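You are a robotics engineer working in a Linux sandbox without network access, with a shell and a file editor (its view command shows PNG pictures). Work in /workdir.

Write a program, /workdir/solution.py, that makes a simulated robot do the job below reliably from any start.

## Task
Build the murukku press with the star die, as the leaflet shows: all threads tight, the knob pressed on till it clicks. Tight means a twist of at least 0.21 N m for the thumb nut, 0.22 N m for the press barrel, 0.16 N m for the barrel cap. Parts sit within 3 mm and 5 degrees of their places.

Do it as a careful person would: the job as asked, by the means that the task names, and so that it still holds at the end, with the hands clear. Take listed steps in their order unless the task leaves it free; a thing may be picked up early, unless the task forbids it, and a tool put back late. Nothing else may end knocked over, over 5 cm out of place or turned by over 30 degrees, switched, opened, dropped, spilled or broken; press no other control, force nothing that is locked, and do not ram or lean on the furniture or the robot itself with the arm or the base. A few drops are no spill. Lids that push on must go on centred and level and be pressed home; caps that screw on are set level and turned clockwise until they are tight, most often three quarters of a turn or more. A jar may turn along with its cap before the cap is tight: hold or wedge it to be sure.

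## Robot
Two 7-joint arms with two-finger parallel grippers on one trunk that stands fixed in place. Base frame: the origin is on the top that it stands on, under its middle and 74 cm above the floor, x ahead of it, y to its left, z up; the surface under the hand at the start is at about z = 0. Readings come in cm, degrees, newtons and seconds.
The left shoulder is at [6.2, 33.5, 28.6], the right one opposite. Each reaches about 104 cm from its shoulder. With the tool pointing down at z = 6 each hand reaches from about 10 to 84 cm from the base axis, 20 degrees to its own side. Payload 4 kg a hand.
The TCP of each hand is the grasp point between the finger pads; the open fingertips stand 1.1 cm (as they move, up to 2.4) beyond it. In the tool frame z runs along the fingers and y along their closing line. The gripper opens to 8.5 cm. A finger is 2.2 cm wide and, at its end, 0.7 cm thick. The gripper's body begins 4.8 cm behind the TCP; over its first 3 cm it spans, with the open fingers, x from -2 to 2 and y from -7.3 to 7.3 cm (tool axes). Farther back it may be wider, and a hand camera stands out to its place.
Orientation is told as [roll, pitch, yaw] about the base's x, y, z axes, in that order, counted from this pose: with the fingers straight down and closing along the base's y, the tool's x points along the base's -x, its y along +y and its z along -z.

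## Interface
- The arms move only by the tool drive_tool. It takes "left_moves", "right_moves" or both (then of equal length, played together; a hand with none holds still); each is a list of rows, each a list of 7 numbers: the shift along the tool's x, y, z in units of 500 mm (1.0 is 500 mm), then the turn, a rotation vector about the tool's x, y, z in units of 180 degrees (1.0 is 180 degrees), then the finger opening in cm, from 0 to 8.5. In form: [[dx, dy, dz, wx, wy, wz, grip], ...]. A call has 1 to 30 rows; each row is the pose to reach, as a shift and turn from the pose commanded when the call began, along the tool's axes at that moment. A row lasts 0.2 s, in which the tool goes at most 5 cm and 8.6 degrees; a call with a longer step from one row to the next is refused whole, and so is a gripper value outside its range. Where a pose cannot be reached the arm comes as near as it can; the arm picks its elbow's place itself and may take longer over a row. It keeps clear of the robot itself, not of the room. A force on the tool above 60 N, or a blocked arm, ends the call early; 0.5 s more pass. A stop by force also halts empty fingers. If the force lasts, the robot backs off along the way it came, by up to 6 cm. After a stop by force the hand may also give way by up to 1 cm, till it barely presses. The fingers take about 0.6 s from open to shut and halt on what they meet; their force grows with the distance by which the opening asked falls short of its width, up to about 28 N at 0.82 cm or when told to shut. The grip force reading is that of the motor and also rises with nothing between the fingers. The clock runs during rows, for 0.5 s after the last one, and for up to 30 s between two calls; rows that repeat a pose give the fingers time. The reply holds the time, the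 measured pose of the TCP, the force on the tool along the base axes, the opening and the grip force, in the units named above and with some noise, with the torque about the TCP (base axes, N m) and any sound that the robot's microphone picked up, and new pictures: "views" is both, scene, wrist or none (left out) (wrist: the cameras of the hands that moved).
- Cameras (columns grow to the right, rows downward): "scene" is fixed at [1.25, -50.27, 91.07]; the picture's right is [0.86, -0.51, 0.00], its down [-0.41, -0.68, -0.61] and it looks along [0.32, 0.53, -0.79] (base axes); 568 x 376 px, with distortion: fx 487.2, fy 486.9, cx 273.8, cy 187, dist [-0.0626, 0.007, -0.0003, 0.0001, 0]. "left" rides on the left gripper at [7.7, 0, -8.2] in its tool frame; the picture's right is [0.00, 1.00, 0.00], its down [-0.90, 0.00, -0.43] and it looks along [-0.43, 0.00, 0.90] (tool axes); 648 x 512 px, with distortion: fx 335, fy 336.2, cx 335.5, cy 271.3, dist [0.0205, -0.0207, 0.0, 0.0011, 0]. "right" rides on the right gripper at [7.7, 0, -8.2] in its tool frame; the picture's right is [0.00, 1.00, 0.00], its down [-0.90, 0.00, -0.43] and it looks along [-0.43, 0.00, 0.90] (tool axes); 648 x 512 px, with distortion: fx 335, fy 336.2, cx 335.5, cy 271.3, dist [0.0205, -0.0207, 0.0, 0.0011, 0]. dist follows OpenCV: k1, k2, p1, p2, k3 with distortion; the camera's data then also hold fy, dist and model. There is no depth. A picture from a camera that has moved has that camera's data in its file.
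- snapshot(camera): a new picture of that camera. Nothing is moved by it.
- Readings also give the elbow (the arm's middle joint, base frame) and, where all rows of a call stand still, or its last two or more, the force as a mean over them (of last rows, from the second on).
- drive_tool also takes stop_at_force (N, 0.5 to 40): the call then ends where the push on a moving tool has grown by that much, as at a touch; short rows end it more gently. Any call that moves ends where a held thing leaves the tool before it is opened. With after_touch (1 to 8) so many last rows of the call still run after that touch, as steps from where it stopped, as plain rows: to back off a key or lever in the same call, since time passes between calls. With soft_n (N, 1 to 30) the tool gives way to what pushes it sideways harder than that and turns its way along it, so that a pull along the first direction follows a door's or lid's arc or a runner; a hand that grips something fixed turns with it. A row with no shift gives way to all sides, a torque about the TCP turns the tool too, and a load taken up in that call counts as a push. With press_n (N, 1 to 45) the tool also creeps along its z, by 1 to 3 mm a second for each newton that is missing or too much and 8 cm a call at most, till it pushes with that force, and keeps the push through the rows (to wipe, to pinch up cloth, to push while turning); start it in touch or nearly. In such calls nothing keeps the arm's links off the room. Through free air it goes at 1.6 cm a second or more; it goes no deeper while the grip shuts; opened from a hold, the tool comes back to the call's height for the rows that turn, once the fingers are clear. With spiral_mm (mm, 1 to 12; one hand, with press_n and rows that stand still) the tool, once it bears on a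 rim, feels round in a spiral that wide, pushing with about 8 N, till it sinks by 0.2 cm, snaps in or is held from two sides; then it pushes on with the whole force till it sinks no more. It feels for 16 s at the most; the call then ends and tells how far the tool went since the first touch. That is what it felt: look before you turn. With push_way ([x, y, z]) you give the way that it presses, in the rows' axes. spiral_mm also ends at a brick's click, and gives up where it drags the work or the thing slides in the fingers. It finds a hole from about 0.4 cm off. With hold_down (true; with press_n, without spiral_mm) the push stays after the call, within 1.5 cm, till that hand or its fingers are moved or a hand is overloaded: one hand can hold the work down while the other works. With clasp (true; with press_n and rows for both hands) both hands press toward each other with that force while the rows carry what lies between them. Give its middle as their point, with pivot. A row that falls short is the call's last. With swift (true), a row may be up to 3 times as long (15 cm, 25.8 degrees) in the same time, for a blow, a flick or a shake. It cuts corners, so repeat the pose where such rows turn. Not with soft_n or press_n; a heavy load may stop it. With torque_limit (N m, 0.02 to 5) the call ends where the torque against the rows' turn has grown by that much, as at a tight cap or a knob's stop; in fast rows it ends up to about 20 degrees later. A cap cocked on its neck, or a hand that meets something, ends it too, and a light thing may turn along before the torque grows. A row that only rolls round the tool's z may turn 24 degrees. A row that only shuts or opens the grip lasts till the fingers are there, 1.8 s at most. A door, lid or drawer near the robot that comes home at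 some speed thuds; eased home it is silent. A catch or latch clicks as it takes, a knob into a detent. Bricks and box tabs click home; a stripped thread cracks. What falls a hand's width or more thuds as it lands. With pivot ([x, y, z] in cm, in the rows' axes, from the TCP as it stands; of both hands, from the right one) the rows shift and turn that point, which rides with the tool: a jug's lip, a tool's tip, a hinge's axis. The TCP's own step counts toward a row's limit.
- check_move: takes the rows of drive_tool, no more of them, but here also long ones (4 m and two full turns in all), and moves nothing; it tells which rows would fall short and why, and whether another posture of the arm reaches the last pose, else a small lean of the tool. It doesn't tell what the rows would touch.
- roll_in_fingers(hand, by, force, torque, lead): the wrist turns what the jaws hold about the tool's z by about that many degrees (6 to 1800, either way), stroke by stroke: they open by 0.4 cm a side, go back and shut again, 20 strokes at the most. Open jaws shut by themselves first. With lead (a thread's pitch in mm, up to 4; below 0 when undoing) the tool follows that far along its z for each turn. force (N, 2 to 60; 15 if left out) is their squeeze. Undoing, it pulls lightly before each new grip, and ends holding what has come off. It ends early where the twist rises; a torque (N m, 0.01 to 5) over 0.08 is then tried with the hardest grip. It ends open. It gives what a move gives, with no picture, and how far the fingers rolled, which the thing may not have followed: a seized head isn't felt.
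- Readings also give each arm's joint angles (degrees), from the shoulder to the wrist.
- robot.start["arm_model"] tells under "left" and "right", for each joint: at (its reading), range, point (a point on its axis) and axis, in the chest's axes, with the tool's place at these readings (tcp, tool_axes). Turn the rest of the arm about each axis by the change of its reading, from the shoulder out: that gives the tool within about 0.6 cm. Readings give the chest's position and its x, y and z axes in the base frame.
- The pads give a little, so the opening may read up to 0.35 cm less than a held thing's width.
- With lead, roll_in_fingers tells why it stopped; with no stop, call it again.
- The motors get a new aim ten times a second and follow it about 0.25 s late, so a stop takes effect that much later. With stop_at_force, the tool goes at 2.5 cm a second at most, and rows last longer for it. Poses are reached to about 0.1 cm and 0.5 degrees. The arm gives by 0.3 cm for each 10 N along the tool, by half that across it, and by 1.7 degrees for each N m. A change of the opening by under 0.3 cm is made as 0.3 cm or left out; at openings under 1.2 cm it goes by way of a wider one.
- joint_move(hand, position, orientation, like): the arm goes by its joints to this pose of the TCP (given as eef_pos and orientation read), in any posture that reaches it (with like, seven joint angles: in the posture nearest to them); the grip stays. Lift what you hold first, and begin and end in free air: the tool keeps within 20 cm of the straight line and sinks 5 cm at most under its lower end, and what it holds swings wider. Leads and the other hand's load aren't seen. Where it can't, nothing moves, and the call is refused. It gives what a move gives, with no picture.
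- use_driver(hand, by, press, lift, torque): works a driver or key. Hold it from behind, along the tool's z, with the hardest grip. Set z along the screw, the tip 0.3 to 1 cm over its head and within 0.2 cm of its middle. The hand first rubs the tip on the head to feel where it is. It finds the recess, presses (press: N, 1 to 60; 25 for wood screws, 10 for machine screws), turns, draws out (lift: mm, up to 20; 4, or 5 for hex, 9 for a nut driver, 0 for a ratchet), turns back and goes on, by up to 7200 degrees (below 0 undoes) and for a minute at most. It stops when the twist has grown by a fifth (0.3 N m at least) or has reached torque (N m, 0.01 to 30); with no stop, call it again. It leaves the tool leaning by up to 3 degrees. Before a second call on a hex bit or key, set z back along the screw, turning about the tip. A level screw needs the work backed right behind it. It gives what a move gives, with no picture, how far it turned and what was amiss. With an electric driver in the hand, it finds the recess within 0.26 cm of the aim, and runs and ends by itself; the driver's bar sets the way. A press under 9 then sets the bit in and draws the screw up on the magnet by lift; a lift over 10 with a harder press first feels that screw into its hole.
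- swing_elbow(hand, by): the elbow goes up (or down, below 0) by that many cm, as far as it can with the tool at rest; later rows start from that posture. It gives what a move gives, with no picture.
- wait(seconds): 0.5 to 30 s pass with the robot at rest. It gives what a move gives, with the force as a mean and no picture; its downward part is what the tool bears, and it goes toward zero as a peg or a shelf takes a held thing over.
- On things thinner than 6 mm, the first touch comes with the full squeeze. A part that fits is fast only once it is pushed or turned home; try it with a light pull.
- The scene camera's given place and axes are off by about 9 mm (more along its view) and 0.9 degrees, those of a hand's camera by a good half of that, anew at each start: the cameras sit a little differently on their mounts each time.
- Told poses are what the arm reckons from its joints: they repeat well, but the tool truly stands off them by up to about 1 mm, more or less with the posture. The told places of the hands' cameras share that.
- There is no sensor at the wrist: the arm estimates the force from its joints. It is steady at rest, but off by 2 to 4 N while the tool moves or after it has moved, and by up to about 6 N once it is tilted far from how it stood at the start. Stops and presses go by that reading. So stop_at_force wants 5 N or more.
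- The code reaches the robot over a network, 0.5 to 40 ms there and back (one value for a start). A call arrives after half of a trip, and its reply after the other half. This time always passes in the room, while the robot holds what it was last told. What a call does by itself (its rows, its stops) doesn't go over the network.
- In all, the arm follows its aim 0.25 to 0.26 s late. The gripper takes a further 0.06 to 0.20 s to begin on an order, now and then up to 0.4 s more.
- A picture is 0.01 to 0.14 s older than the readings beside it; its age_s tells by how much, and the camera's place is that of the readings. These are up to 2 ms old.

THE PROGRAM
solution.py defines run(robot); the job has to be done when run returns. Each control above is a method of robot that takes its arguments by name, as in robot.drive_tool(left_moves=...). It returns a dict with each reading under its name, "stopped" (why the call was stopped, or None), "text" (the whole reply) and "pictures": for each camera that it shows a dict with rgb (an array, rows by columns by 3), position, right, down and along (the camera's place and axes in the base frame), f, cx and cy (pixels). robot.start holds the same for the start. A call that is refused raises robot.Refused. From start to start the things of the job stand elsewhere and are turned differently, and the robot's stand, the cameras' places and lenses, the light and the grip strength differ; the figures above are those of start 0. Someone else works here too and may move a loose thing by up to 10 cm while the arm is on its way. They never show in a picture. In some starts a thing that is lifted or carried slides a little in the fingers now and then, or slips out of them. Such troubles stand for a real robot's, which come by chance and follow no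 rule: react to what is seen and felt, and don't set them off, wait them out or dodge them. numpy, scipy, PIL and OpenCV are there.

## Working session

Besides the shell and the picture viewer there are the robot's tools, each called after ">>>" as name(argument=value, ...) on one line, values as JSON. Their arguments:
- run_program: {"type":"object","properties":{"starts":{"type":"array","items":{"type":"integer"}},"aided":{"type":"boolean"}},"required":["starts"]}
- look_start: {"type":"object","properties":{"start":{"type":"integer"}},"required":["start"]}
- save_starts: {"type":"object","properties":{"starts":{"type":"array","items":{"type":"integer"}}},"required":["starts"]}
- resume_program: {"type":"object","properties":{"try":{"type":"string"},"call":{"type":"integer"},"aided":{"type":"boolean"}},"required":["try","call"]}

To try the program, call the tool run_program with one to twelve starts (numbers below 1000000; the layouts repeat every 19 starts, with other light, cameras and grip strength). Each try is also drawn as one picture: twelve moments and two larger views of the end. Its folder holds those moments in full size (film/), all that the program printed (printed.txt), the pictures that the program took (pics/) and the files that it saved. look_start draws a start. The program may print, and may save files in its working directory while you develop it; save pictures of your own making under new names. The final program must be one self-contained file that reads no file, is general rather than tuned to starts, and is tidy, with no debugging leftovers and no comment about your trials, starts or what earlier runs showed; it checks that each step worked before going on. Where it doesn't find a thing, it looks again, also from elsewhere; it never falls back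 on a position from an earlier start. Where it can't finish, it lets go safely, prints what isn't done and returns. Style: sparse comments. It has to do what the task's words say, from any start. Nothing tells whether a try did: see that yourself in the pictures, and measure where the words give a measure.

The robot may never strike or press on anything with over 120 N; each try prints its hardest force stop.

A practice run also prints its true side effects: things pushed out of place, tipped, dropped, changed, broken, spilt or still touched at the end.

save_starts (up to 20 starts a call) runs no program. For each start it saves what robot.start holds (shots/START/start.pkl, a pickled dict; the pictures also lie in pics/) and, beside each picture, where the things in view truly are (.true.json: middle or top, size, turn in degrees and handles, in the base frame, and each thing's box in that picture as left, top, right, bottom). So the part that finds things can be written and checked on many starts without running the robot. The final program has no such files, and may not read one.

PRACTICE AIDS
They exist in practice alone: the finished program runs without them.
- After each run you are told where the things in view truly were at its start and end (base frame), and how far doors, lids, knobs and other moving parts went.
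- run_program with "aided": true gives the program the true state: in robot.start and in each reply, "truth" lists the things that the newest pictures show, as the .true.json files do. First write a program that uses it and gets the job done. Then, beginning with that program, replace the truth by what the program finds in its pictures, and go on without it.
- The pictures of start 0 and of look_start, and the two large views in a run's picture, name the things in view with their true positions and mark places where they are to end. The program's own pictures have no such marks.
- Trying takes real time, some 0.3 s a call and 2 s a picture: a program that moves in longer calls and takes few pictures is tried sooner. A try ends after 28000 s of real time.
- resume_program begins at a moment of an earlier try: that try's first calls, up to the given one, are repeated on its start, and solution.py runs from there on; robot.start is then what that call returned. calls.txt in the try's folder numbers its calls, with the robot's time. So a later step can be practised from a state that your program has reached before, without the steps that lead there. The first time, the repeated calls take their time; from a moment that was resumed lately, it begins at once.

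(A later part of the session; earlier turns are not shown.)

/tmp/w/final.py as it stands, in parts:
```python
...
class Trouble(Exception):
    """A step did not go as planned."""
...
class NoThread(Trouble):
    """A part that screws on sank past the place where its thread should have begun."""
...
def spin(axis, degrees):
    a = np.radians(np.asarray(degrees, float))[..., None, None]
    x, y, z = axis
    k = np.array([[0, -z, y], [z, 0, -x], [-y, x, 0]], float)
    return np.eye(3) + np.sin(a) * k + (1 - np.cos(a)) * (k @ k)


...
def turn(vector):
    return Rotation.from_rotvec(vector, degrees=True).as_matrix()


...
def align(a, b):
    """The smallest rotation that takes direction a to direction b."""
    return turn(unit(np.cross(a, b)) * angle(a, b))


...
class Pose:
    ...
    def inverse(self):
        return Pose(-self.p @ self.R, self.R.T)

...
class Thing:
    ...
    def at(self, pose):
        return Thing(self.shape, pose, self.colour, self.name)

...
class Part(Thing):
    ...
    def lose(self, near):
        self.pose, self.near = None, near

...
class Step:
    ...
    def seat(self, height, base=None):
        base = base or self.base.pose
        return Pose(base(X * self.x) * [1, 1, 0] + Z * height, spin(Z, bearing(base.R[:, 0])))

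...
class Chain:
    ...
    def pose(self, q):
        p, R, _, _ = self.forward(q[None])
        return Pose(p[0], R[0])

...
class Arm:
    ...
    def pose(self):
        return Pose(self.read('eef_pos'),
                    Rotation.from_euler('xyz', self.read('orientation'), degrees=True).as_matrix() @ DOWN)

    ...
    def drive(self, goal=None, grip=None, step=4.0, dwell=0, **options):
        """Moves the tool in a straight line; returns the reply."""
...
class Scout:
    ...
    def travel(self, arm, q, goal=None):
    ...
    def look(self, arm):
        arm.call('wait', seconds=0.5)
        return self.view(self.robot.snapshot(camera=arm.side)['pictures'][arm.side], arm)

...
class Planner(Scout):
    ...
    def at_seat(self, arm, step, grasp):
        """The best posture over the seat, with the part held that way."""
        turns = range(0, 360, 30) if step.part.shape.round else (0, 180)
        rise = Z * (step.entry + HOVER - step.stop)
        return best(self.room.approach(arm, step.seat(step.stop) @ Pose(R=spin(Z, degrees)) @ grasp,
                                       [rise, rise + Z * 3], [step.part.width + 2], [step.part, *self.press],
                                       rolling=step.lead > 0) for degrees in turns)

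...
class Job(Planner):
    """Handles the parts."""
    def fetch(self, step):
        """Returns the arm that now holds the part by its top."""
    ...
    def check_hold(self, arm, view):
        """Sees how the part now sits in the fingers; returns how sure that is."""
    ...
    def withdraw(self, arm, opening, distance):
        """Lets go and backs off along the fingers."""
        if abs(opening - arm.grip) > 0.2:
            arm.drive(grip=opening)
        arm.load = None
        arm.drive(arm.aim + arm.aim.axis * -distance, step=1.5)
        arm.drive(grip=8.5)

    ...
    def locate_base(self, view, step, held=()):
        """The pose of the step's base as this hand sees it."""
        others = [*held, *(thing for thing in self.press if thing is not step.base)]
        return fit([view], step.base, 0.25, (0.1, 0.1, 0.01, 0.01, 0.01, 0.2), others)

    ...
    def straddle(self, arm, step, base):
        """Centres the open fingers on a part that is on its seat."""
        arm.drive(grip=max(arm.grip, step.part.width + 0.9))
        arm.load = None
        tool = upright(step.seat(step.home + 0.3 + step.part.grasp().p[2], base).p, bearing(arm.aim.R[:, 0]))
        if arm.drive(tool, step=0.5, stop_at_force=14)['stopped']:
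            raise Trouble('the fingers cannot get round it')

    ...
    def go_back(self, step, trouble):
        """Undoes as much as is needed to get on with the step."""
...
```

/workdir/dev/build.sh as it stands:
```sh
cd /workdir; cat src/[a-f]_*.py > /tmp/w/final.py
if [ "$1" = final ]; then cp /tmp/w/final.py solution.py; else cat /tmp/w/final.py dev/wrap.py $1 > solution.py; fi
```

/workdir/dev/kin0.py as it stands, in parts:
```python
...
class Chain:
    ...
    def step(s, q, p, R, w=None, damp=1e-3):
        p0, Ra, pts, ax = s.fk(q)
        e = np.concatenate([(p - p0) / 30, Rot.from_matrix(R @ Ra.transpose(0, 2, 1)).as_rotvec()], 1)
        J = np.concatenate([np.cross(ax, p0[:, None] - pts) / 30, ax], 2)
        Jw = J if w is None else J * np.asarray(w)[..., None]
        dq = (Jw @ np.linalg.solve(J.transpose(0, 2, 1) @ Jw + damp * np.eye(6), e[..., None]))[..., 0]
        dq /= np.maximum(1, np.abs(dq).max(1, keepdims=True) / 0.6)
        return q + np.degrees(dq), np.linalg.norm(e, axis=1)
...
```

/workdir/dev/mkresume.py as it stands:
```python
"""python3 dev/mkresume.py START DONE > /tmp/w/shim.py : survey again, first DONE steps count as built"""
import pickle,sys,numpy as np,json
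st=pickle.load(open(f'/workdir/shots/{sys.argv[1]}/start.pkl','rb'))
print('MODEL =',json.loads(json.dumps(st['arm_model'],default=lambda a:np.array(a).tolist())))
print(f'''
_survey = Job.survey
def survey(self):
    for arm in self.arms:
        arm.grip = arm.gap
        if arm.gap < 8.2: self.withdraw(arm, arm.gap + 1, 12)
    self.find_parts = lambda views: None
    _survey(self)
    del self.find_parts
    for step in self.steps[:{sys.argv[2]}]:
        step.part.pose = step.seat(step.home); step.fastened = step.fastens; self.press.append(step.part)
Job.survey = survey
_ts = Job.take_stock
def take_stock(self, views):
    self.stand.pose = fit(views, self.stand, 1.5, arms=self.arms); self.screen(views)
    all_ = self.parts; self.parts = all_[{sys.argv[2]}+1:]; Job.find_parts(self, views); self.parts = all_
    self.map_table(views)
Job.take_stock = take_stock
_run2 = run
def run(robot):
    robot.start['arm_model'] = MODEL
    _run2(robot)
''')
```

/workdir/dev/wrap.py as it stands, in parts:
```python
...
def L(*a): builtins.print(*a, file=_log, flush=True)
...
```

View /workdir/runs/040_start115/film.png

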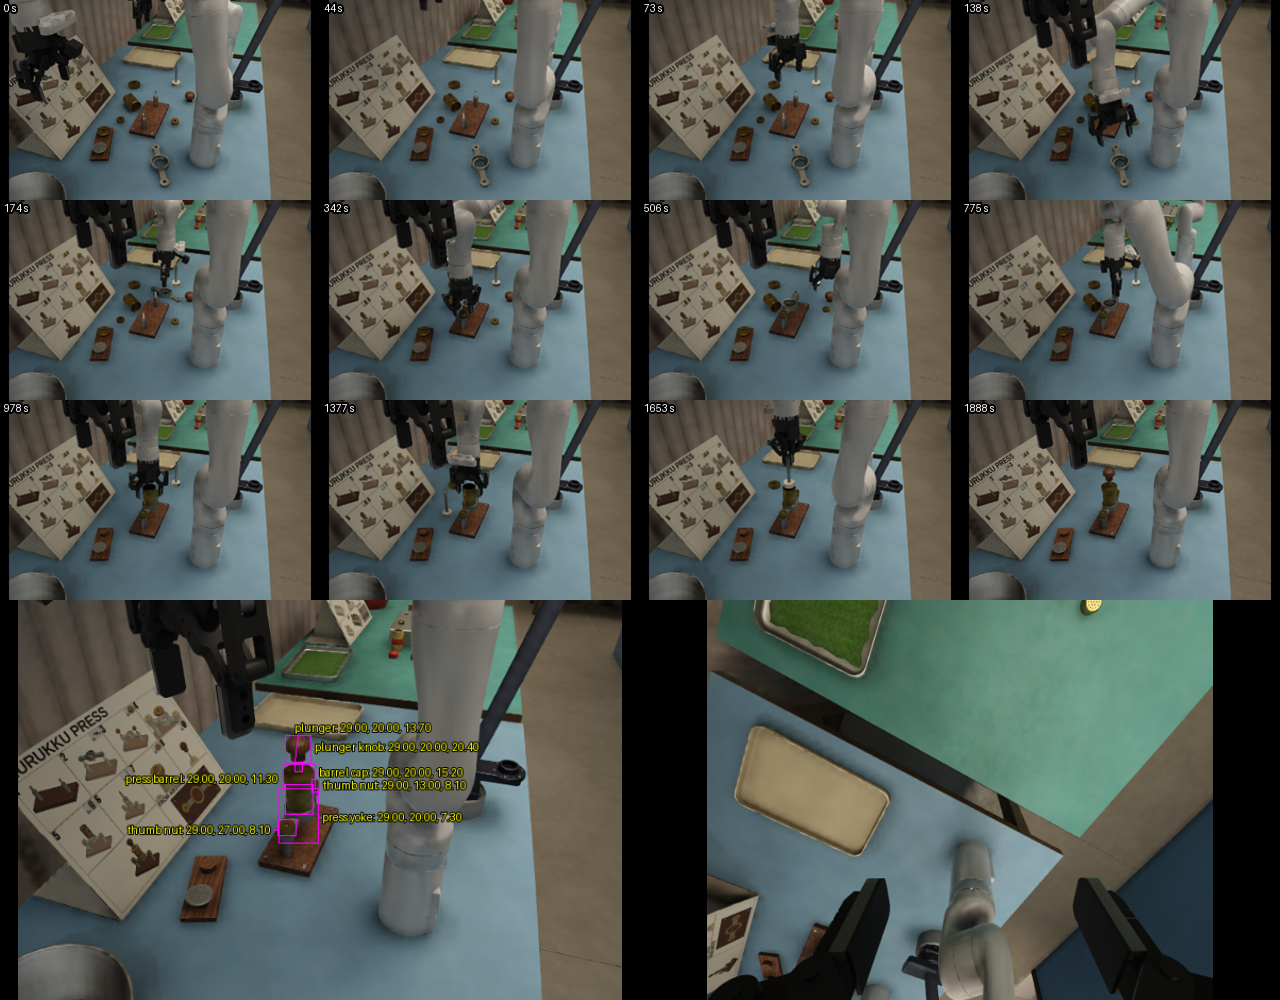

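```bash
cd /workdir; python3 dev/mkresume.py 115 5 > /tmp/w/shim.py; cat >> /tmp/w/shim.py <<'EOF'
_s3 = Job.survey
def survey(self):
    _s3(self); st = self.steps[5]; p = st.part; self.step = st; p.lose(self.stand.pose.p)
    arm = self.fetch(st)
    self.travel(arm, self.at_seat(arm, st, arm.hold.inverse())[1])
    view = self.look(arm); self.check_hold(arm, view); base = self.locate_base(view, st, [p.at(view.tool @ arm.hold)])
    now = arm.aim @ arm.hold
    goal = Pose(st.seat(14.35, base).p + [-0.2, 0, 0], spin(Y, 16) @ align(now.axis, Z) @ now.R) @ arm.hold.inverse()
    arm.drive(goal + Z * 2.5, step=1); arm.drive(goal, step=0.15, stop_at_force=6)
    self.withdraw(arm, 3, 12); self.look(arm)
    p.lose(self.stand.pose.p); self.press.append(p)
    self.go_back(self.steps[6], NoThread())
    raise SystemExit('enough')
Job.survey = survey
EOF
bash dev/build.sh /tmp/w/shim.py
```

```text
(no output)
```

>>> resume_program(try="038_start115", call=360, aided=true)

```text
start 115: the program ran to its end; ended at 1402 s after 106 calls; force stops 0; side effects: none; picture: runs/041_start115/film.png
truly, at the start (base frame, cm): press yoke middle [18.7, 40.5, 1.1], turned -62.0 degrees; star die middle [41.9, 34.2, 2.9], turned -71.0 degrees; plunger middle [25.6, -7.6, 6.1], turned -121.0 degrees; thumb nut middle [19.1, 19.7, 0.8], turned -56.0 degrees; thumb nut middle [39.6, 24.9, 0.8], turned 108.0 degrees; press barrel middle [39.0, 14.7, 2.4], turned 140.0 degrees; barrel cap middle [44.3, -0.6, 1.1], turned 52.0 degrees; plunger knob middle [16.7, 3.3, 2.0], turned 117.0 degrees; noodle die middle [39.3, 41.7, 2.9], turned -71.0 degrees; die rest middle [40.6, 38.0, 1.3], turned -71.0 degrees; dough basin middle [45.0, 70.0, 4.1], turned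 -90.0 degrees; press leaflet middle [60.0, 28.1, 13.3], turned -90.0 degrees; murukku tray middle [45.0, -30.0, 1.1], turned -2.0 degrees
truly, at the end (base frame, cm): press yoke middle [29.0, 20.0, 7.3], turned -90.0 degrees; star die middle [28.9, 20.0, 7.3], turned -133.0 degrees; plunger middle [16.0, 14.0, 6.1], turned -108.0 degrees; thumb nut middle [29.0, 13.0, 8.1], turned 90.0 degrees; thumb nut middle [29.0, 27.0, 8.1], turned 106.0 degrees; press barrel middle [29.0, 20.0, 11.3], turned -159.0 degrees; barrel cap middle [44.2, -0.6, 1.1], turned 49.0 degrees; plunger knob middle [11.4, 2.5, 2.0], turned 117.0 degrees; die rest middle [40.6, 38.0, 1.3], turned -71.0 degrees; noodle die middle [39.3, 41.7, 2.9], turned -71.0 degrees
enough
```

```bash
cd /workdir; d=$(ls -d runs/04*_start115 | tail -1); echo $d; awk '/^hold plunger/{f=1} f' $d/log.txt | cut -c1-150 | head -50
```

```text
runs/041_start115
hold plunger [ 0.01 -0.03  0.01] [-0.3 -0.2 -0. ] 0.9
  t1320.6 r151 r drive  [31.66 19.99 27.26] [ 11.2 -11.2 133.9] F [-1.8  0.  -3.1] g 1.17 [  56   49   -3   40  -12   99 -104]  
  t1324.5 r155 r drive {'stop_at_force': 6} [31.63 20.04 24.72] [ 11.1 -11.1 133.9] F [-0.5  0.4 -2.5] g 1.17 [  56   49   -2   45  -12   95 -103]  
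  t1325.5 r157 r drive  [31.63 20.04 24.73] [ 11.1 -11.1 133.9] F [-1.1  0.5 -1.3] g 2.99 [  56   49   -2   45  -12   95 -103]  
  t1328.0 r158 r drive  [34.09 19.9  33.62] [ 10.9 -11.1 133.9] F [-1.2  0.9 -0.4] g 2.99 [  53   56  -18   14    1  118 -109]  
  t1329.5 r159 r drive  [34.07 19.91 33.58] [ 11.  -11.1 133.9] F [-1.1  1.  -0.3] g 8.51 [  53   56  -18   14    1  118 -109]  
look 19 survey [([30.4, 20.0, 20.2], 16)]
===== aside plunger
  t1332.9 r162 r joint  [28.97 20.02 33.36] [ -0.1  -0.2 135.2] F [-1.   0.8 -0.6] g 8.51 [  66   39   -2   46    1   95 -112]  
look 20 peer [([30.4, 20.0, 20.2], 16)]
  t1339.3 r166 r joint  [29.   19.97 33.35] [   0.    -0.1 -135. ] F [-0.7  1.5 -0.1] g 8.51 [ 66  39  -1  45   0  96 -22]  
look 21 peer [([30.4, 20.0, 20.2], 16)]
  t1345.7 r170 r joint  [28.95 19.97 33.31] [  0.1   0.1 -45. ] F [-1.  -0.4 -1.1] g 8.51 [65 39 -3 46  2 95 68]  
look 22 peer [([30.4, 20.0, 20.2], 16)]
seek True [30.42 19.98 20.27] 16 0.8
===== bring out plunger
  t1370.2 r204 r joint  [33.86 19.87 32.39] [ 0.4 15.8  0.6] F [-1.5  1.3 -1.3] g 8.51 [ 55  54  -4  21 -11 114 120]  
look 23 fetch [([30.4, 20.0, 20.2], 16)]
still_there True [30.47 19.97 20.27] 16 0.83
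  t1373.9 r208 r drive  [33.31 19.92 30.52] [ 0.9 15.6  0.7] F [-1.7  0.4 -1.5] g 3.19 [ 55  50  -4  31 -11 107 121]  
  t1377.0 r209 r drive {'stop_at_force': 10} [31.66 19.91 24.77] [ 0.9 15.6  0.7] F [-1.2  1.2 -1.4] g 3.19 [ 56  48  -2  46 -12  94 123]  
look 24 pick [([30.4, 20.0, 20.2], 16)]
still_there True [30.46 19.96 20.26] 16 0.8
  t1380.6 r214 r drive  [31.68 19.9  24.78] [ 0.9 15.6  0.7] F [-1.1  1.2 -1.3] g 1.21 [ 56  48  -2  46 -12  94 123]  
  t1384.1 r219 r drive  [28.76 19.95 25.54] [0.4 0.1 0.4] F [-1.1  0.2 -2.3] g 1.21 [ 68  39   2  60  -2  81 115]  
  t1385.2 r220 r drive  [28.75 19.92 29.25] [0.4 0.1 0.4] F [-0.6  0.1 -1.7] g 1.21 [ 67  38   2  54  -1  87 115]  
  t1387.5 r223 r joint  [19.68 15.66 29.26] [0.5 0.  0.5] F [-1.8  1.1 -2.8] g 1.21 [ 74  28  -1  73   0  79 106]  
  t1389.6 r225 r joint  [19.71 15.72 14.04] [0.4 0.1 0.4] F [-1.2  0.3 -2.2] g 1.21 [ 72  36  -3  89   2  55 105]  
  t1392.1 r227 r joint  [15.96 13.89 14.09] [ 0.3 -0.1 40.7] F [-1.1 -0.6 -2. ] g 1.21 [ 76  33  -3  94   2  53 141]  
look 25 put_down [([16.1, 14.0, 9.4], 1)]
hold plunger [-0.11 -0.04  0.07] [-0.5 -1.  -0.1] 0.84
  t1394.4 r230 r drive  [15.96 13.93 11.79] [-0.1  1.  40.6] F [-2.8  0.5 -2.1] g 1.21 [ 75  36  -4  94   2  51 141]  
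  t1397.1 r233 r drive {'stop_at_force': 7} [15.95 13.97 10.81] [-0.1  1.1 40.6] F [-0.9 -1.   2.3] g 1.21 [ 75  36  -4  95   2  50 141]  
  t1397.9 r233 r drive  [15.95 13.97 10.81] [-0.1  1.  40.6] F [-1.1  0.1 -1.5] g 1.21 [ 75  36  -4  95   2  50 141]  
  t1399.0 r234 r drive  [15.95 13.97 10.8 ] [-0.1  1.  40.6] F [-1.  -0.2 -1.5] g 2.68 [ 75  36  -4  95   2  50 141]  
  t1400.7 r235 r drive  [16.05 14.04 18.82] [ 0.   1.  40.6] F [-0.7  0.3 -1.3] g 2.68 [ 75  30  -4  89   2  62 142]  
  t1401.8 r236 r drive  [16.07 14.05 18.81] [-0.1  1.  40.6] F [-0.9  0.5 -1. ] g 8.51 [ 75  30  -4  89   2  62 142]  
PRINT enough
```

```bash
cd /workdir; cat dev/slips.py; python3 dev/slips.py 021 024 028 033 | cut -c1-210
```

```text
import re,glob,sys
for f in sorted(sum([glob.glob(f'/workdir/runs/{r}_start*/log.txt') for r in sys.argv[1:]],[])):
    L=open(f).read().split('\n')
    for i,l in enumerate(L):
        if l.startswith('PRINT') and ('slipped' in l or 'left the tool' in l):
            mv=[x for x in L[:i] if x.startswith('  t')]
            last=mv[-1]; m=re.search(r"t([\d.]+) r\d+ (\w) (\w+).*?(\[[^\]]*\]) (\[[^\]]*\]) F",last)
            nx=next((x for x in L[i:] if x.startswith('look')),''); sk=next((x for x in L[i:] if x.startswith('seek')),'')
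            print(f[14:-8],l[6:22],m.group(3),m.group(4),m.group(5),'->',nx[nx.find('['):],'|',sk)
021_start60 cap: stopped (ri joint [26.23 -5.75 12.64] [   0.     0.7 -120.3] -> [([24.7, -4.8, 1.1], 0)] | seek True [24.72 -4.74  1.08] 0 0.78
021_start60 barrel: stopped  joint [ 24.86 -24.    12.01] [ 0.1 47.1 -2.4] -> [([25.2, -6.2, 2.4], 90)] | seek True [25.25 -6.25  2.45] 90 0.86
021_start60 cap: stopped (le joint [ 35.69 -10.74  24.63] [ -0.2  -0.2 150.2] -> [([13.7, -9.7, 1.1], 180)] | seek True [13.71 -9.59  1.07] 180 0.65
021_start64 plunger: it slip drive [ 35.32 -32.09  14.25] [  0.    0.3 138.4] -> [([40.0, -34.0, 6.2], 1)] | seek True [ 39.92 -34.02   6.1 ] 0 0.8
021_start64 cap: stopped (ri joint [41.98  4.53 18.25] [   0.3    0.8 -120.6] -> [([42.5, 7.9, 1.1], 0)] | seek True [42.42  7.89  1.08] 0 0.84
021_start65 plunger: it slip joint [28.94 -9.92 28.34] [ -0.4   0.1 119.6] -> [([33.4, 14.1, 1.3], 99)] | seek True [33.58 14.29  1.28] 99 0.56
021_start65 cap: stopped (le joint [ 36.9  -18.07   5.54] [  0.1   0.2 179.9] -> [([39.0, -19.3, 1.1], 0)] | seek True [ 38.93 -19.2    1.08] 0 0.84
021_start67 thumb nut: stopp joint [26.82 -5.34  6.26] [  -0.3   -0.4 -171.3] -> [([24.0, -9.2, 0.8], 0), ([27.8, -2.3, 0.8], 0)] | seek True [27.76 -2.3   0.92] 8 0.87
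021_start67 thumb nut: it sl drive [23.91 -9.23  6.25] [  0.    0.1 134.1] -> [([23.6, -9.8, 0.8], 0), ([34.0, -22.0, 8.1], 0)] | seek True [23.58 -9.87  0.8 ] 0 0.87
024_start68 cap: stopped (le joint [ 28.11 -19.09   5.7 ] [  0.2  -0.2 139.2] -> [([28.0, -19.1, 1.1], 0)] | seek True [ 27.95 -19.09   1.07] 0 0.88
024_start68 cap: stopped (le joint [ 28.2  -18.88   5.7 ] [  0.   -0.1 129.8] -> [([28.1, -18.7, 1.1], 0)] | seek True [ 28.08 -18.68   1.07] 0 0.9
024_start68 knob: stopped (r joint [ 42.63 -26.89   7.47] [  0.1  -0.2 -88.6] -> [([43.0, -28.1, 2.0], 0)] | seek True [ 43.   -28.18   1.99] 0 0.97
024_start69 yoke: it slipped drive [ 38.37 -10.54  13.44] [-0.7 -9.9 78.8] -> [([38.7, -10.2, 8.6], 10)] | seek True [ 38.62 -10.24   8.64] 10 0.83
024_start69 yoke: stopped (l joint [ 38.84 -10.19  13.18] [  0.4   4.2 -89.5] -> [([38.4, -10.2, 8.7], 11)] | seek True [ 38.25 -10.28   8.69] 10 0.84
024_start69 yoke: it slipped drive [ 38.13 -10.45  13.32] [ -2. -10.  80.] -> [([38.6, -10.2, 8.6], 10)] | seek True [ 38.52 -10.23   8.7 ] 10 0.84
024_start69 yoke: stopped (l joint [ 38.97 -10.2   13.31] [-0.2 -0.2 89.6] -> [([37.5, -10.2, 6.2], 10)] | seek True [ 37.38 -10.45   5.03] 169 0.77
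024_start69 plunger: stopped joint [ 38.99 -10.    28.37] [ 0.   0.2 59.9] -> [([24.5, -16.9, 1.3], 99)] | seek True [ 24.29 -16.87   1.29] 99 0.75
024_start74 thumb nut: stopp joint [34.18 12.42 11.07] [   0.2    0.7 -104.8] -> [([34.2, 12.4, 0.8], 0), ([24.0, -2.0, 8.1], 0)] | seek True [34.06 12.44  0.8 ] 0 0.92
024_start75 thumb nut: stopp joint [44.47  5.67  9.71] [   0.3    0.  -164.8] -> [([19.6, 6.1, 0.8], 0), ([44.3, 5.7, 0.8], 0)] | seek True [44.34  5.71  0.8 ] 0 0.9
024_start75 thumb nut: stopp joint [44.36  5.69 13.12] [  0.    0.  149.9] -> [([19.6, 6.1, 0.8], 0), ([46.3, 2.8, 0.8], 180)] | seek True [46.41  2.73  0.8 ] 0 0.91
024_start76 thumb nut: stopp joint [50.46 -2.28  6.25] [-0.2  0.  15.5] -> [] | seek True [49.    1.38  0.8 ] 0 0.89
024_start76 thumb nut: it sl drive [48.96  1.36  6.24] [  0.1   0.1 177.8] -> [([39.0, -3.0, 8.1], 0), ([48.9, 1.3, 0.8], 180)] | seek True [48.91  1.4   0.8 ] 0 0.92
024_start76 thumb nut: stopp joint [22.98  6.44  7.46] [ 58.6 -10.  117.5] -> [([39.0, -3.0, 8.1], 0), ([14.6, 3.6, 0.8], 180)] | seek True [14.64  3.68  0.8 ] 0 0.89
024_start76 star die: it sli drive [53.9   9.8   8.16] [  0.2   0.2 147.9] -> [([49.3, 3.5, 0.3], 0)] | seek True [49.3   3.58  0.26] 0 0.89
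024_start76 cap: stopped (ri joint [ 27.33 -16.41   5.73] [ -0.1  -0.1 -63.7] -> [([27.6, -16.1, 1.1], 0)] | seek True [ 27.65 -16.02   1.08] 0 0.83
024_start77 thumb nut: stopp joint [18.99 19.69  6.34] [  0.1   0.  145. ] -> [([18.9, 19.7, 0.8], 0), ([29.0, 13.0, 8.1], 0)] | seek True [18.91 19.67  0.8 ] 0 0.91
024_start78 thumb nut: stopp joint [46.09 20.02 14.08] [ -0.1   0.1 150.2] -> [([46.2, 18.8, 0.8], 180), ([25.7, 52.6, 0.8], 0)] | seek True [46.19 18.79  0.8 ] 0 0.88
024_start78 star die: it sli drive [53.51 40.02  8.21] [-0.3  0.  98.6] -> [([53.5, 39.9, 2.9], 0)] | seek True [53.5  39.99  2.86] 0 0.88
024_start78 star die: stoppe joint [50.73 26.5   8.27] [   0.1   -0.1 -111.6] -> [([51.8, 30.0, 0.3], 0)] | seek True [51.74 30.02  0.26] 0 0.96
024_start78 knob: stopped (r joint [28.31 22.3   7.59] [  0.    0.  126.9] -> [([30.6, 19.9, 2.1], 90)] | seek True [30.52 19.88  1.79] 79 0.72
024_start78 knob: stopped (l joint [40.33  5.68  7.19] [ 33.7 -10.5 162.8] -> [([45.4, 2.9, 2.0], 180)] | seek True [45.36  2.91  2.  ] 180 0.91
028_start86 star die: stoppe joint [ 37.83 -13.27  13.02] [ -0.3  -0.1 105.1] -> [([35.1, -14.1, 1.9], 0)] | seek True [ 35.02 -14.15   1.68] 2 0.88
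028_start89 cap: stopped (ri joint [ 40.28 -23.61  16.71] [   0.5    0.3 -119.9] -> [([40.2, -23.6, 1.1], 0)] | seek True [ 40.18 -23.56   1.08] 0 0.83
028_start90 thumb nut: stopp joint [25.51 -3.62  6.33] [ -0.2  -0.3 147.5] -> [([25.6, -3.5, 0.8], 0), ([39.0, -3.0, 8.1], 0)] | seek True [25.72 -3.5   0.8 ] 0 0.9
028_start90 barrel: it slipp drive [53.66 -7.07  7.39] [  0.    0.  122.2] -> [([57.0, -4.9, 2.4], 90)] | seek True [57.05 -4.85  2.45] 90 0.89
033_start92 thumb nut: stopp joint [27.09 26.44 14.15] [ -0.1   0.1 -89.9] -> [] | seek True [28.61 38.12  0.8 ] 180 0.88
033_start92 barrel: stopped  joint [39.47 -9.81  6.64] [-24.3  20.5  64.5] -> [([38.8, -14.5, 2.4], 90)] | seek True [ 38.81 -14.5    2.44] 90 0.91
033_start95 thumb nut: stopp joint [47.55 -5.94 14.02] [  0.    0.1 135.1] -> [([39.0, -3.0, 8.1], 0), ([48.3, -6.1, 0.8], 0)] | seek True [48.35 -6.04  0.8 ] 0 0.92
033_start95 star die: stoppe joint [39.49 -9.99 12.98] [ -0.1   0.  120. ] -> [([39.3, -10.1, 8.0], 25)] | seek True [ 39.38 -10.09   7.8 ] 21 0.74
033_start98 thumb nut: it sl drive [39.3  15.79  6.41] [   0.1    0.  -179.7] -> [([52.7, -2.3, 0.8], 0), ([40.3, 15.3, 0.8], 0)] | seek True [40.21 15.36  1.04] 6 0.91
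```

```bash
cd /workdir; cat > dev/stress.py <<'EOF'
# practice only: drops parts on purpose; nuts are not screwed down (saves time)
_rng = [None]; _drops = {}
_tr = Job.travel
def travel(self, arm, q, goal=None):
    who = sys._getframe(1).f_code.co_name; part = arm.load
    if _rng[0] is None: _rng[0] = np.random.default_rng(int(self.robot.start['pictures']['scene']['rgb'].astype(np.int64).sum()))
    rng = _rng[0]
    if not part or sys._getframe(2).f_code.co_name == 'free_hands' or _drops.get(part, 0) >= 2 or sum(_drops.values()) >= 9 or rng.random() > (0.6 if who == 'lower' else 0.15):
        return _tr(self, arm, q, goal)
    _tr(self, arm, q, goal)
    if who == 'lower':
        r = rng.choice([rng.uniform(0, 1), rng.uniform(1, 3), rng.uniform(3, 6)], p=[.35, .4, .25])
        shift = spin(Z, rng.uniform(0, 360)) @ X * r + Z * rng.uniform(0, .7); P = arm.aim @ arm.hold
        P = Pose(P.p + shift, turn(rng.normal(0, [3, 3, 0])) @ P.R)
        arm.drive(P @ arm.hold.inverse(), step=1)
    _drops[part] = _drops.get(part, 0) + 1
    L('DROP', part.name, who, (arm.pose @ arm.hold).p)
    arm.drive(grip=arm.gap + 0.7); arm.drive(grip=0); part.near = arm.pose.p
    raise Trouble('slipped (injected)')
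Job.travel = travel
_ti = Job.tighten
def tighten(self, arm, step, base):
    if step.part.name != 'thumb nut': return _ti(self, arm, step, base)
    self.straddle(arm, step, base) if False else None
    step.fastened = True; return True
Job.tighten = tighten
def print(*a): L('PRINT', *a); 'Stopped' in str(a) or 'built' in str(a) or 'limit' in str(a) or 'Trace' in str(a) or None; ('Stopped' in str(a) or 'built' in str(a) or 'limit' in str(a) or 'Trace' in str(a)) and builtins.print(*a)
LIMIT = 7000
EOF
bash dev/build.sh dev/stress.py; rm -rf /tmp/w/src_042; cp -r src /tmp/w/src_042
```

```text
(no output)
```

>>> run_program(starts=[116,117,118,119,120,121,122,123,124,125,126,127], aided=true)

```text
start 116: the program ran to its end; ended at 1262 s after 325 calls; force stops 0; side effects: none; picture: runs/042_start116/film.png
truly, at the start (base frame, cm): press yoke middle [39.0, 42.1, 1.1], turned 29.0 degrees; star die middle [53.5, 40.0, 2.9], turned -90.0 degrees; plunger middle [25.6, 4.1, 6.1], turned 61.0 degrees; thumb nut middle [53.3, 27.1, 0.8], turned 117.0 degrees; thumb nut middle [25.7, 52.6, 0.8], turned -50.0 degrees; press barrel middle [48.1, 12.7, 2.4], turned 170.0 degrees; barrel cap middle [43.7, -2.4, 1.1], turned 39.0 degrees; plunger knob middle [25.4, 22.8, 2.0], turned -122.0 degrees; noodle die middle [53.5, 48.0, 2.9], turned -90.0 degrees; die rest middle [53.5, 44.0, 1.3], turned -90.0 degrees; dough basin middle [55.0, 70.0, 4.1], turned -90.0 degrees; press leaflet middle [69.1, 23.2, 13.3], turned -91.0 degrees
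truly, at the end (base frame, cm): press yoke middle [43.0, 16.2, 4.5], turned -104.0 degrees; star die middle [53.5, 40.0, 2.9], turned -90.0 degrees; plunger middle [25.6, 4.1, 6.1], turned 61.0 degrees; thumb nut middle [53.3, 27.1, 0.8], turned 117.0 degrees; thumb nut middle [25.7, 52.6, 0.8], turned -50.0 degrees; press barrel middle [48.1, 12.3, 2.4], turned -100.0 degrees; barrel cap middle [43.7, -2.4, 1.1], turned 39.0 degrees; plunger knob middle [25.4, 22.8, 2.0], turned -122.0 degrees
Stopped: the yoke could not be handled. Not fitted: yoke, thumb nut, thumb nut, star die, barrel, plunger, cap, knob.

start 117: the program ran to its end; ended at 2061 s after 793 calls; force stops 0; side effects: press plunger was dropped, not set down; press nut1 was dropped, not set down; press cover was dropped, not set down; picture: runs/042_start117/film.png
truly, at the start (base frame, cm): press yoke middle [23.8, 12.9, 1.1], turned -177.0 degrees; star die middle [53.6, 7.9, 2.9], turned -79.0 degrees; plunger middle [49.8, -8.9, 6.1], turned -117.0 degrees; thumb nut middle [52.7, -2.3, 0.8], turned 142.0 degrees; thumb nut middle [39.4, 15.9, 0.8], turned 85.0 degrees; press barrel middle [41.0, -27.6, 2.4], turned 28.0 degrees; barrel cap middle [24.2, -6.6, 1.1], turned -76.0 degrees; plunger knob middle [47.2, -38.9, 2.0], turned 59.0 degrees; noodle die middle [52.1, 15.7, 2.9], turned -79.0 degrees; die rest middle [52.8, 11.8, 1.3], turned -79.0 degrees; press leaflet middle [68.5, -16.8, 13.3], turned -90.0 degrees; dough basin middle [55.0, 40.0, 4.1], turned -90.0 degrees
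truly, at the end (base frame, cm): press yoke middle [39.0, -10.0, 7.3], turned 90.0 degrees; plunger middle [39.0, -10.0, 13.7], turned -14.0 degrees; thumb nut middle [39.0, -3.0, 8.9], turned 142.0 degrees; thumb nut middle [39.0, -17.0, 8.9], turned -47.0 degrees; press barrel middle [39.0, -10.0, 11.3], turned -178.0 degrees; barrel cap middle [39.0, -10.0, 15.2], turned -48.0 degrees; plunger knob middle [39.0, -10.0, 20.4], turned 60.0 degrees
The press is built.

start 118: the program ran to its end; ended at 1063 s after 366 calls; force stops 0; side effects: none; picture: runs/042_start118/film.png
truly, at the start (base frame, cm): press yoke middle [32.9, 17.0, 1.1], turned -103.0 degrees; star die middle [61.4, 9.1, 2.9], turned -83.0 degrees; plunger middle [49.6, -16.7, 6.1], turned -148.0 degrees; thumb nut middle [37.6, 3.6, 0.8], turned 29.0 degrees; thumb nut middle [45.6, 13.7, 0.8], turned 46.0 degrees; press barrel middle [51.1, -35.3, 2.4], turned 120.0 degrees; barrel cap middle [25.6, 0.6, 1.1], turned -31.0 degrees; plunger knob middle [22.3, -11.8, 2.0], turned 82.0 degrees; press leaflet middle [69.0, -17.6, 13.3], turned -89.0 degrees; noodle die middle [60.4, 17.0, 2.9], turned -83.0 degrees
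truly, at the end (base frame, cm): press yoke middle [39.0, -10.1, 7.3], turned -90.0 degrees; star die middle [39.1, -10.2, 7.4], turned -93.0 degrees; plunger middle [51.3, -18.1, 6.1], turned -152.0 degrees; thumb nut middle [39.0, -3.0, 8.9], turned -30.0 degrees; thumb nut middle [39.0, -17.0, 8.9], turned 142.0 degrees; press barrel middle [47.3, -15.3, 2.4], turned 170.0 degrees; barrel cap middle [25.6, 0.6, 1.1], turned -31.0 degrees; plunger knob middle [22.3, -11.8, 2.0], turned 82.0 degrees
Stopped: the barrel could not be handled. Not fitted: barrel, plunger, cap, knob.

start 119: the program ran to its end; ended at 1150 s after 310 calls; force stops 0; side effects: none; picture: runs/042_start119/film.png
truly, at the start (base frame, cm): press yoke middle [27.5, 15.0, 1.1], turned -18.0 degrees; star die middle [53.5, 10.0, 2.9], turned -90.0 degrees; plunger middle [37.1, -31.1, 6.1], turned 25.0 degrees; thumb nut middle [27.6, -6.2, 0.8], turned 149.0 degrees; thumb nut middle [46.3, 21.9, 0.8], turned 39.0 degrees; press barrel middle [45.6, -36.1, 2.4], turned -82.0 degrees; barrel cap middle [45.8, 6.8, 1.1], turned 178.0 degrees; plunger knob middle [53.2, -42.4, 2.0], turned -59.0 degrees; press leaflet middle [68.2, -11.5, 13.3], turned -89.0 degrees; noodle die middle [53.5, 18.0, 2.9], turned -90.0 degrees; die rest middle [53.5, 14.0, 1.3], turned -90.0 degrees; dough basin middle [55.0, 40.0, 4.1], turned -90.0 degrees
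truly, at the end (base frame, cm): press yoke middle [42.9, -14.2, 4.5], turned -65.0 degrees; star die middle [53.5, 10.0, 2.9], turned -90.0 degrees; plunger middle [37.1, -31.1, 6.1], turned 25.0 degrees; thumb nut middle [27.6, -6.2, 0.8], turned 149.0 degrees; thumb nut middle [46.3, 21.9, 0.8], turned 39.0 degrees; press barrel middle [45.6, -36.1, 2.4], turned -82.0 degrees; barrel cap middle [45.8, 6.8, 1.1], turned 178.0 degrees; plunger knob middle [53.2, -42.4, 2.0], turned -59.0 degrees
Stopped: the yoke could not be handled. Not fitted: yoke, thumb nut, thumb nut, star die, barrel, plunger, cap, knob.

start 120: the program ran to its end; ended at 1319 s after 544 calls; force stops 0; side effects: none; picture: runs/042_start120/film.png
truly, at the start (base frame, cm): press yoke middle [24.1, 12.3, 1.1], turned -175.0 degrees; star die middle [51.3, 12.0, 2.9], turned -73.0 degrees; plunger middle [40.6, -24.1, 6.1], turned 121.0 degrees; thumb nut middle [54.7, -1.2, 0.8], turned -176.0 degrees; thumb nut middle [40.4, 8.1, 0.8], turned 4.0 degrees; press barrel middle [52.0, -11.2, 2.4], turned 24.0 degrees; barrel cap middle [24.2, -7.9, 1.1], turned -128.0 degrees; plunger knob middle [41.9, -45.0, 2.0], turned 141.0 degrees; noodle die middle [49.0, 19.7, 2.9], turned -73.0 degrees; die rest middle [50.2, 15.8, 1.3], turned -73.0 degrees; press leaflet middle [68.7, -8.3, 13.3], turned -87.0 degrees; dough basin middle [55.0, 40.0, 4.1], turned -90.0 degrees
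truly, at the end (base frame, cm): press yoke middle [39.0, -10.0, 7.3], turned -89.0 degrees; plunger middle [39.0, -9.9, 13.7], turned 143.0 degrees; thumb nut middle [39.0, -3.0, 8.9], turned -105.0 degrees; thumb nut middle [39.0, -17.0, 8.9], turned -118.0 degrees; press barrel middle [39.0, -10.0, 11.3], turned -126.0 degrees; barrel cap middle [39.0, -10.0, 15.2], turned -125.0 degrees; plunger knob middle [39.0, -9.9, 20.4], turned -137.0 degrees
The press is built.

start 121: the program ran to its end; ended at 2817 s after 861 calls; force stops 0; side effects: none; picture: runs/042_start121/film.png
truly, at the start (base frame, cm): press yoke middle [30.2, 21.2, 1.1], turned -94.0 degrees; star die middle [64.4, 8.1, 2.9], turned -68.0 degrees; plunger middle [35.4, -32.1, 6.1], turned -21.0 degrees; thumb nut middle [30.9, -1.4, 0.8], turned -13.0 degrees; thumb nut middle [47.3, 20.7, 0.8], turned 54.0 degrees; press barrel middle [31.0, -15.1, 2.4], turned -102.0 degrees; barrel cap middle [41.7, 6.8, 1.1], turned 59.0 degrees; plunger knob middle [33.4, -24.1, 2.0], turned -121.0 degrees; press leaflet middle [59.9, -20.9, 13.3], turned -86.0 degrees; noodle die middle [61.4, 15.5, 2.9], turned -68.0 degrees; die rest middle [62.9, 11.8, 1.3], turned -68.0 degrees; dough basin middle [55.0, 40.0, 4.1], turned -90.0 degrees
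truly, at the end (base frame, cm): press yoke middle [39.0, -10.0, 7.3], turned 90.0 degrees; star die middle [64.4, 8.1, 2.9], turned -68.0 degrees; plunger middle [35.4, -32.1, 6.1], turned -21.0 degrees; thumb nut middle [31.9, -15.7, 0.8], turned -156.0 degrees; thumb nut middle [39.0, -3.0, 8.9], turned 26.0 degrees; press barrel middle [14.9, -11.4, 2.4], turned 172.0 degrees; barrel cap middle [41.7, 6.8, 1.1], turned 59.0 degrees; plunger knob middle [33.4, -24.1, 2.0], turned -121.0 degrees
Stopped: the thumb nut could not be handled. Not fitted: thumb nut, star die, barrel, plunger, cap, knob.

start 122: the program ran to its end; ended at 3570 s after 915 calls; force stops 0; side effects: none; picture: runs/042_start122/film.png
truly, at the start (base frame, cm): press yoke middle [19.4, 12.7, 1.1], turned 50.0 degrees; star die middle [43.3, 5.0, 2.9], turned -77.0 degrees; plunger middle [34.0, -34.5, 6.1], turned 149.0 degrees; thumb nut middle [16.0, -10.8, 0.8], turned 24.0 degrees; thumb nut middle [37.6, 21.7, 0.8], turned -92.0 degrees; press barrel middle [20.4, -23.7, 2.4], turned -124.0 degrees; barrel cap middle [42.2, -24.5, 1.1], turned -142.0 degrees; plunger knob middle [24.5, -41.3, 2.0], turned -33.0 degrees; noodle die middle [41.5, 12.8, 2.9], turned -77.0 degrees; die rest middle [42.4, 8.9, 1.3], turned -77.0 degrees; press leaflet middle [59.4, -8.2, 13.3], turned -89.0 degrees
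truly, at the end (base frame, cm): press yoke middle [28.9, -10.0, 7.3], turned 90.0 degrees; star die middle [28.8, -10.0, 7.4], turned -54.0 degrees; plunger middle [34.1, -34.6, 6.1], turned 151.0 degrees; thumb nut middle [29.0, -3.0, 8.9], turned 83.0 degrees; thumb nut middle [29.0, -17.0, 8.9], turned -166.0 degrees; press barrel middle [48.6, 3.1, 2.4], turned 9.0 degrees; barrel cap middle [42.2, -24.5, 1.1], turned -142.0 degrees; plunger knob middle [24.5, -41.3, 2.0], turned -33.0 degrees
Stopped: the barrel could not be handled. Not fitted: barrel, plunger, cap, knob.

start 123: the program ran to its end; ended at 1319 s after 448 calls; force stops 0; side effects: press nut1 on the floor; picture: runs/042_start123/film.png
truly, at the start (base frame, cm): press yoke middle [17.2, 38.9, 1.1], turned -97.0 degrees; star die middle [41.6, 33.4, 2.9], turned -90.0 degrees; plunger middle [24.0, -12.7, 6.1], turned 180.0 degrees; thumb nut middle [28.1, 36.6, 0.8], turned 20.0 degrees; thumb nut middle [10.7, 17.8, 0.8], turned -152.0 degrees; press barrel middle [42.3, 20.6, 2.4], turned 9.0 degrees; barrel cap middle [25.0, 0.5, 1.1], turned 174.0 degrees; plunger knob middle [19.7, 8.1, 2.0], turned 111.0 degrees; noodle die middle [41.7, 41.4, 2.9], turned -90.0 degrees; die rest middle [41.6, 37.4, 1.3], turned -90.0 degrees; press leaflet middle [58.5, 16.7, 13.3], turned -89.0 degrees; dough basin middle [45.0, 70.0, 4.1], turned -90.0 degrees
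truly, at the end (base frame, cm): press yoke middle [29.0, 20.0, 7.3], turned -90.0 degrees; star die middle [41.6, 33.4, 2.9], turned -90.0 degrees; plunger middle [24.0, -12.7, 6.1], turned 180.0 degrees; thumb nut middle [28.1, 36.6, 0.8], turned 20.0 degrees; thumb nut middle [-112.1, -23.7, -72.5], turned -67.0 degrees; press barrel middle [42.7, 18.9, 2.4], turned -83.0 degrees; barrel cap middle [25.0, 0.5, 1.1], turned 174.0 degrees; plunger knob middle [19.7, 8.1, 2.0], turned 111.0 degrees
Stopped: the thumb nut could not be handled. Not fitted: thumb nut, thumb nut, star die, barrel, plunger, cap, knob.

start 124: the program ran to its end; ended at 1195 s after 427 calls; force stops 0; side effects: none; picture: runs/042_start124/film.png
truly, at the start (base frame, cm): press yoke middle [21.5, 3.5, 1.1], turned -76.0 degrees; star die middle [42.3, 1.3, 2.9], turned -90.0 degrees; plunger middle [37.6, -43.1, 6.1], turned 44.0 degrees; thumb nut middle [24.0, -9.2, 0.8], turned -67.0 degrees; thumb nut middle [26.7, 16.3, 0.8], turned 34.0 degrees; press barrel middle [20.3, -26.4, 2.4], turned -57.0 degrees; barrel cap middle [47.6, -10.6, 1.1], turned 168.0 degrees; plunger knob middle [37.7, -34.2, 2.0], turned -115.0 degrees; noodle die middle [42.4, 9.3, 2.9], turned -90.0 degrees; die rest middle [42.4, 5.3, 1.3], turned -90.0 degrees; press leaflet middle [64.7, -19.5, 13.3], turned -88.0 degrees
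truly, at the end (base frame, cm): press yoke middle [34.0, -14.9, 7.3], turned -90.0 degrees; star die middle [42.3, 1.3, 2.9], turned -90.0 degrees; plunger middle [37.6, -43.1, 6.1], turned 44.0 degrees; thumb nut middle [5.9, -1.6, 1.5], turned 161.0 degrees; thumb nut middle [34.0, -8.0, 8.9], turned 3.0 degrees; press barrel middle [20.3, -26.4, 2.4], turned -57.0 degrees; barrel cap middle [47.6, -10.6, 1.1], turned 168.0 degrees; plunger knob middle [37.7, -34.2, 2.0], turned -115.0 degrees
Stopped: the thumb nut could not be handled. Not fitted: thumb nut, star die, barrel, plunger, cap, knob.

start 125: the program ran to its end; ended at 2030 s after 742 calls; force stops 0; side effects: none; picture: runs/042_start125/film.png
truly, at the start (base frame, cm): press yoke middle [23.3, 18.3, 1.1], turned 126.0 degrees; star die middle [49.0, 14.3, 2.9], turned -56.0 degrees; plunger middle [54.1, -8.5, 6.1], turned 180.0 degrees; thumb nut middle [46.9, 0.6, 0.8], turned 175.0 degrees; thumb nut middle [22.8, -10.6, 0.8], turned 85.0 degrees; press barrel middle [43.7, -39.1, 2.4], turned 35.0 degrees; barrel cap middle [27.2, -19.9, 1.1], turned 77.0 degrees; plunger knob middle [43.3, -30.4, 2.0], turned -170.0 degrees; noodle die middle [44.5, 20.9, 2.9], turned -56.0 degrees; die rest middle [46.8, 17.6, 1.3], turned -56.0 degrees; press leaflet middle [68.7, -1.9, 13.3], turned -87.0 degrees; murukku tray middle [55.0, -60.0, 1.1], turned -2.0 degrees
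truly, at the end (base frame, cm): press yoke middle [39.0, -10.0, 7.3], turned 90.0 degrees; plunger middle [35.2, -9.5, 18.7], turned 99.0 degrees; thumb nut middle [39.0, -17.0, 8.9], turned 43.0 degrees; thumb nut middle [39.0, -3.0, 8.9], turned 87.0 degrees; press barrel middle [39.0, -10.0, 11.4], turned -125.0 degrees; barrel cap middle [27.2, -19.9, 1.1], turned 77.0 degrees; plunger knob middle [44.3, -31.5, 2.0], turned 113.0 degrees
Stopped: the plunger could not be handled. Not fitted: plunger, cap, knob.

start 126: the program ran to its end; ended at 866 s after 265 calls; force stops 0; side effects: none; picture: runs/042_start126/film.png
truly, at the start (base frame, cm): press yoke middle [26.1, 13.6, 1.1], turned -135.0 degrees; star die middle [52.0, 3.0, 2.9], turned -106.0 degrees; plunger middle [25.2, -23.4, 6.1], turned -32.0 degrees; thumb nut middle [45.7, -22.6, 0.8], turned 110.0 degrees; thumb nut middle [47.0, -4.9, 0.8], turned 155.0 degrees; press barrel middle [52.8, -13.2, 2.4], turned 28.0 degrees; barrel cap middle [15.6, -24.3, 1.1], turned -56.0 degrees; plunger knob middle [28.4, -6.8, 2.0], turned -25.0 degrees; noodle die middle [54.2, 10.7, 2.9], turned -106.0 degrees; die rest middle [53.1, 6.9, 1.3], turned -106.0 degrees; press leaflet middle [69.8, -20.7, 13.3], turned -91.0 degrees
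truly, at the end (base frame, cm): 
Stopped: the yoke could not be handled. Not fitted: yoke, thumb nut, thumb nut, star die, barrel, plunger, cap, knob.

start 127: the program ran to its end; ended at 603 s after 162 calls; force stops 0; side effects: none; picture: runs/042_start127/film.png
truly, at the start (base frame, cm): press yoke middle [49.3, -4.8, 1.1], turned -97.0 degrees; star die middle [54.8, 10.2, 2.9], turned -88.0 degrees; plunger middle [25.0, -12.4, 6.1], turned 91.0 degrees; thumb nut middle [49.3, -26.9, 0.8], turned -130.0 degrees; thumb nut middle [37.5, 22.6, 0.8], turned 74.0 degrees; press barrel middle [45.9, -40.9, 2.4], turned -94.0 degrees; barrel cap middle [59.8, -35.4, 1.1], turned 7.0 degrees; plunger knob middle [36.4, -34.0, 2.0], turned 46.0 degrees; noodle die middle [54.5, 18.2, 2.9], turned -88.0 degrees; die rest middle [54.7, 14.2, 1.3], turned -88.0 degrees; press leaflet middle [69.5, -7.7, 13.3], turned -91.0 degrees; dough basin middle [55.0, 40.0, 4.1], turned -90.0 degrees; murukku tray middle [55.0, -60.0, 1.1], turned -2.0 degrees
truly, at the end (base frame, cm): 
Stopped: the yoke could not be handled. Not fitted: yoke, thumb nut, thumb nut, star die, barrel, plunger, cap, knob.
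```

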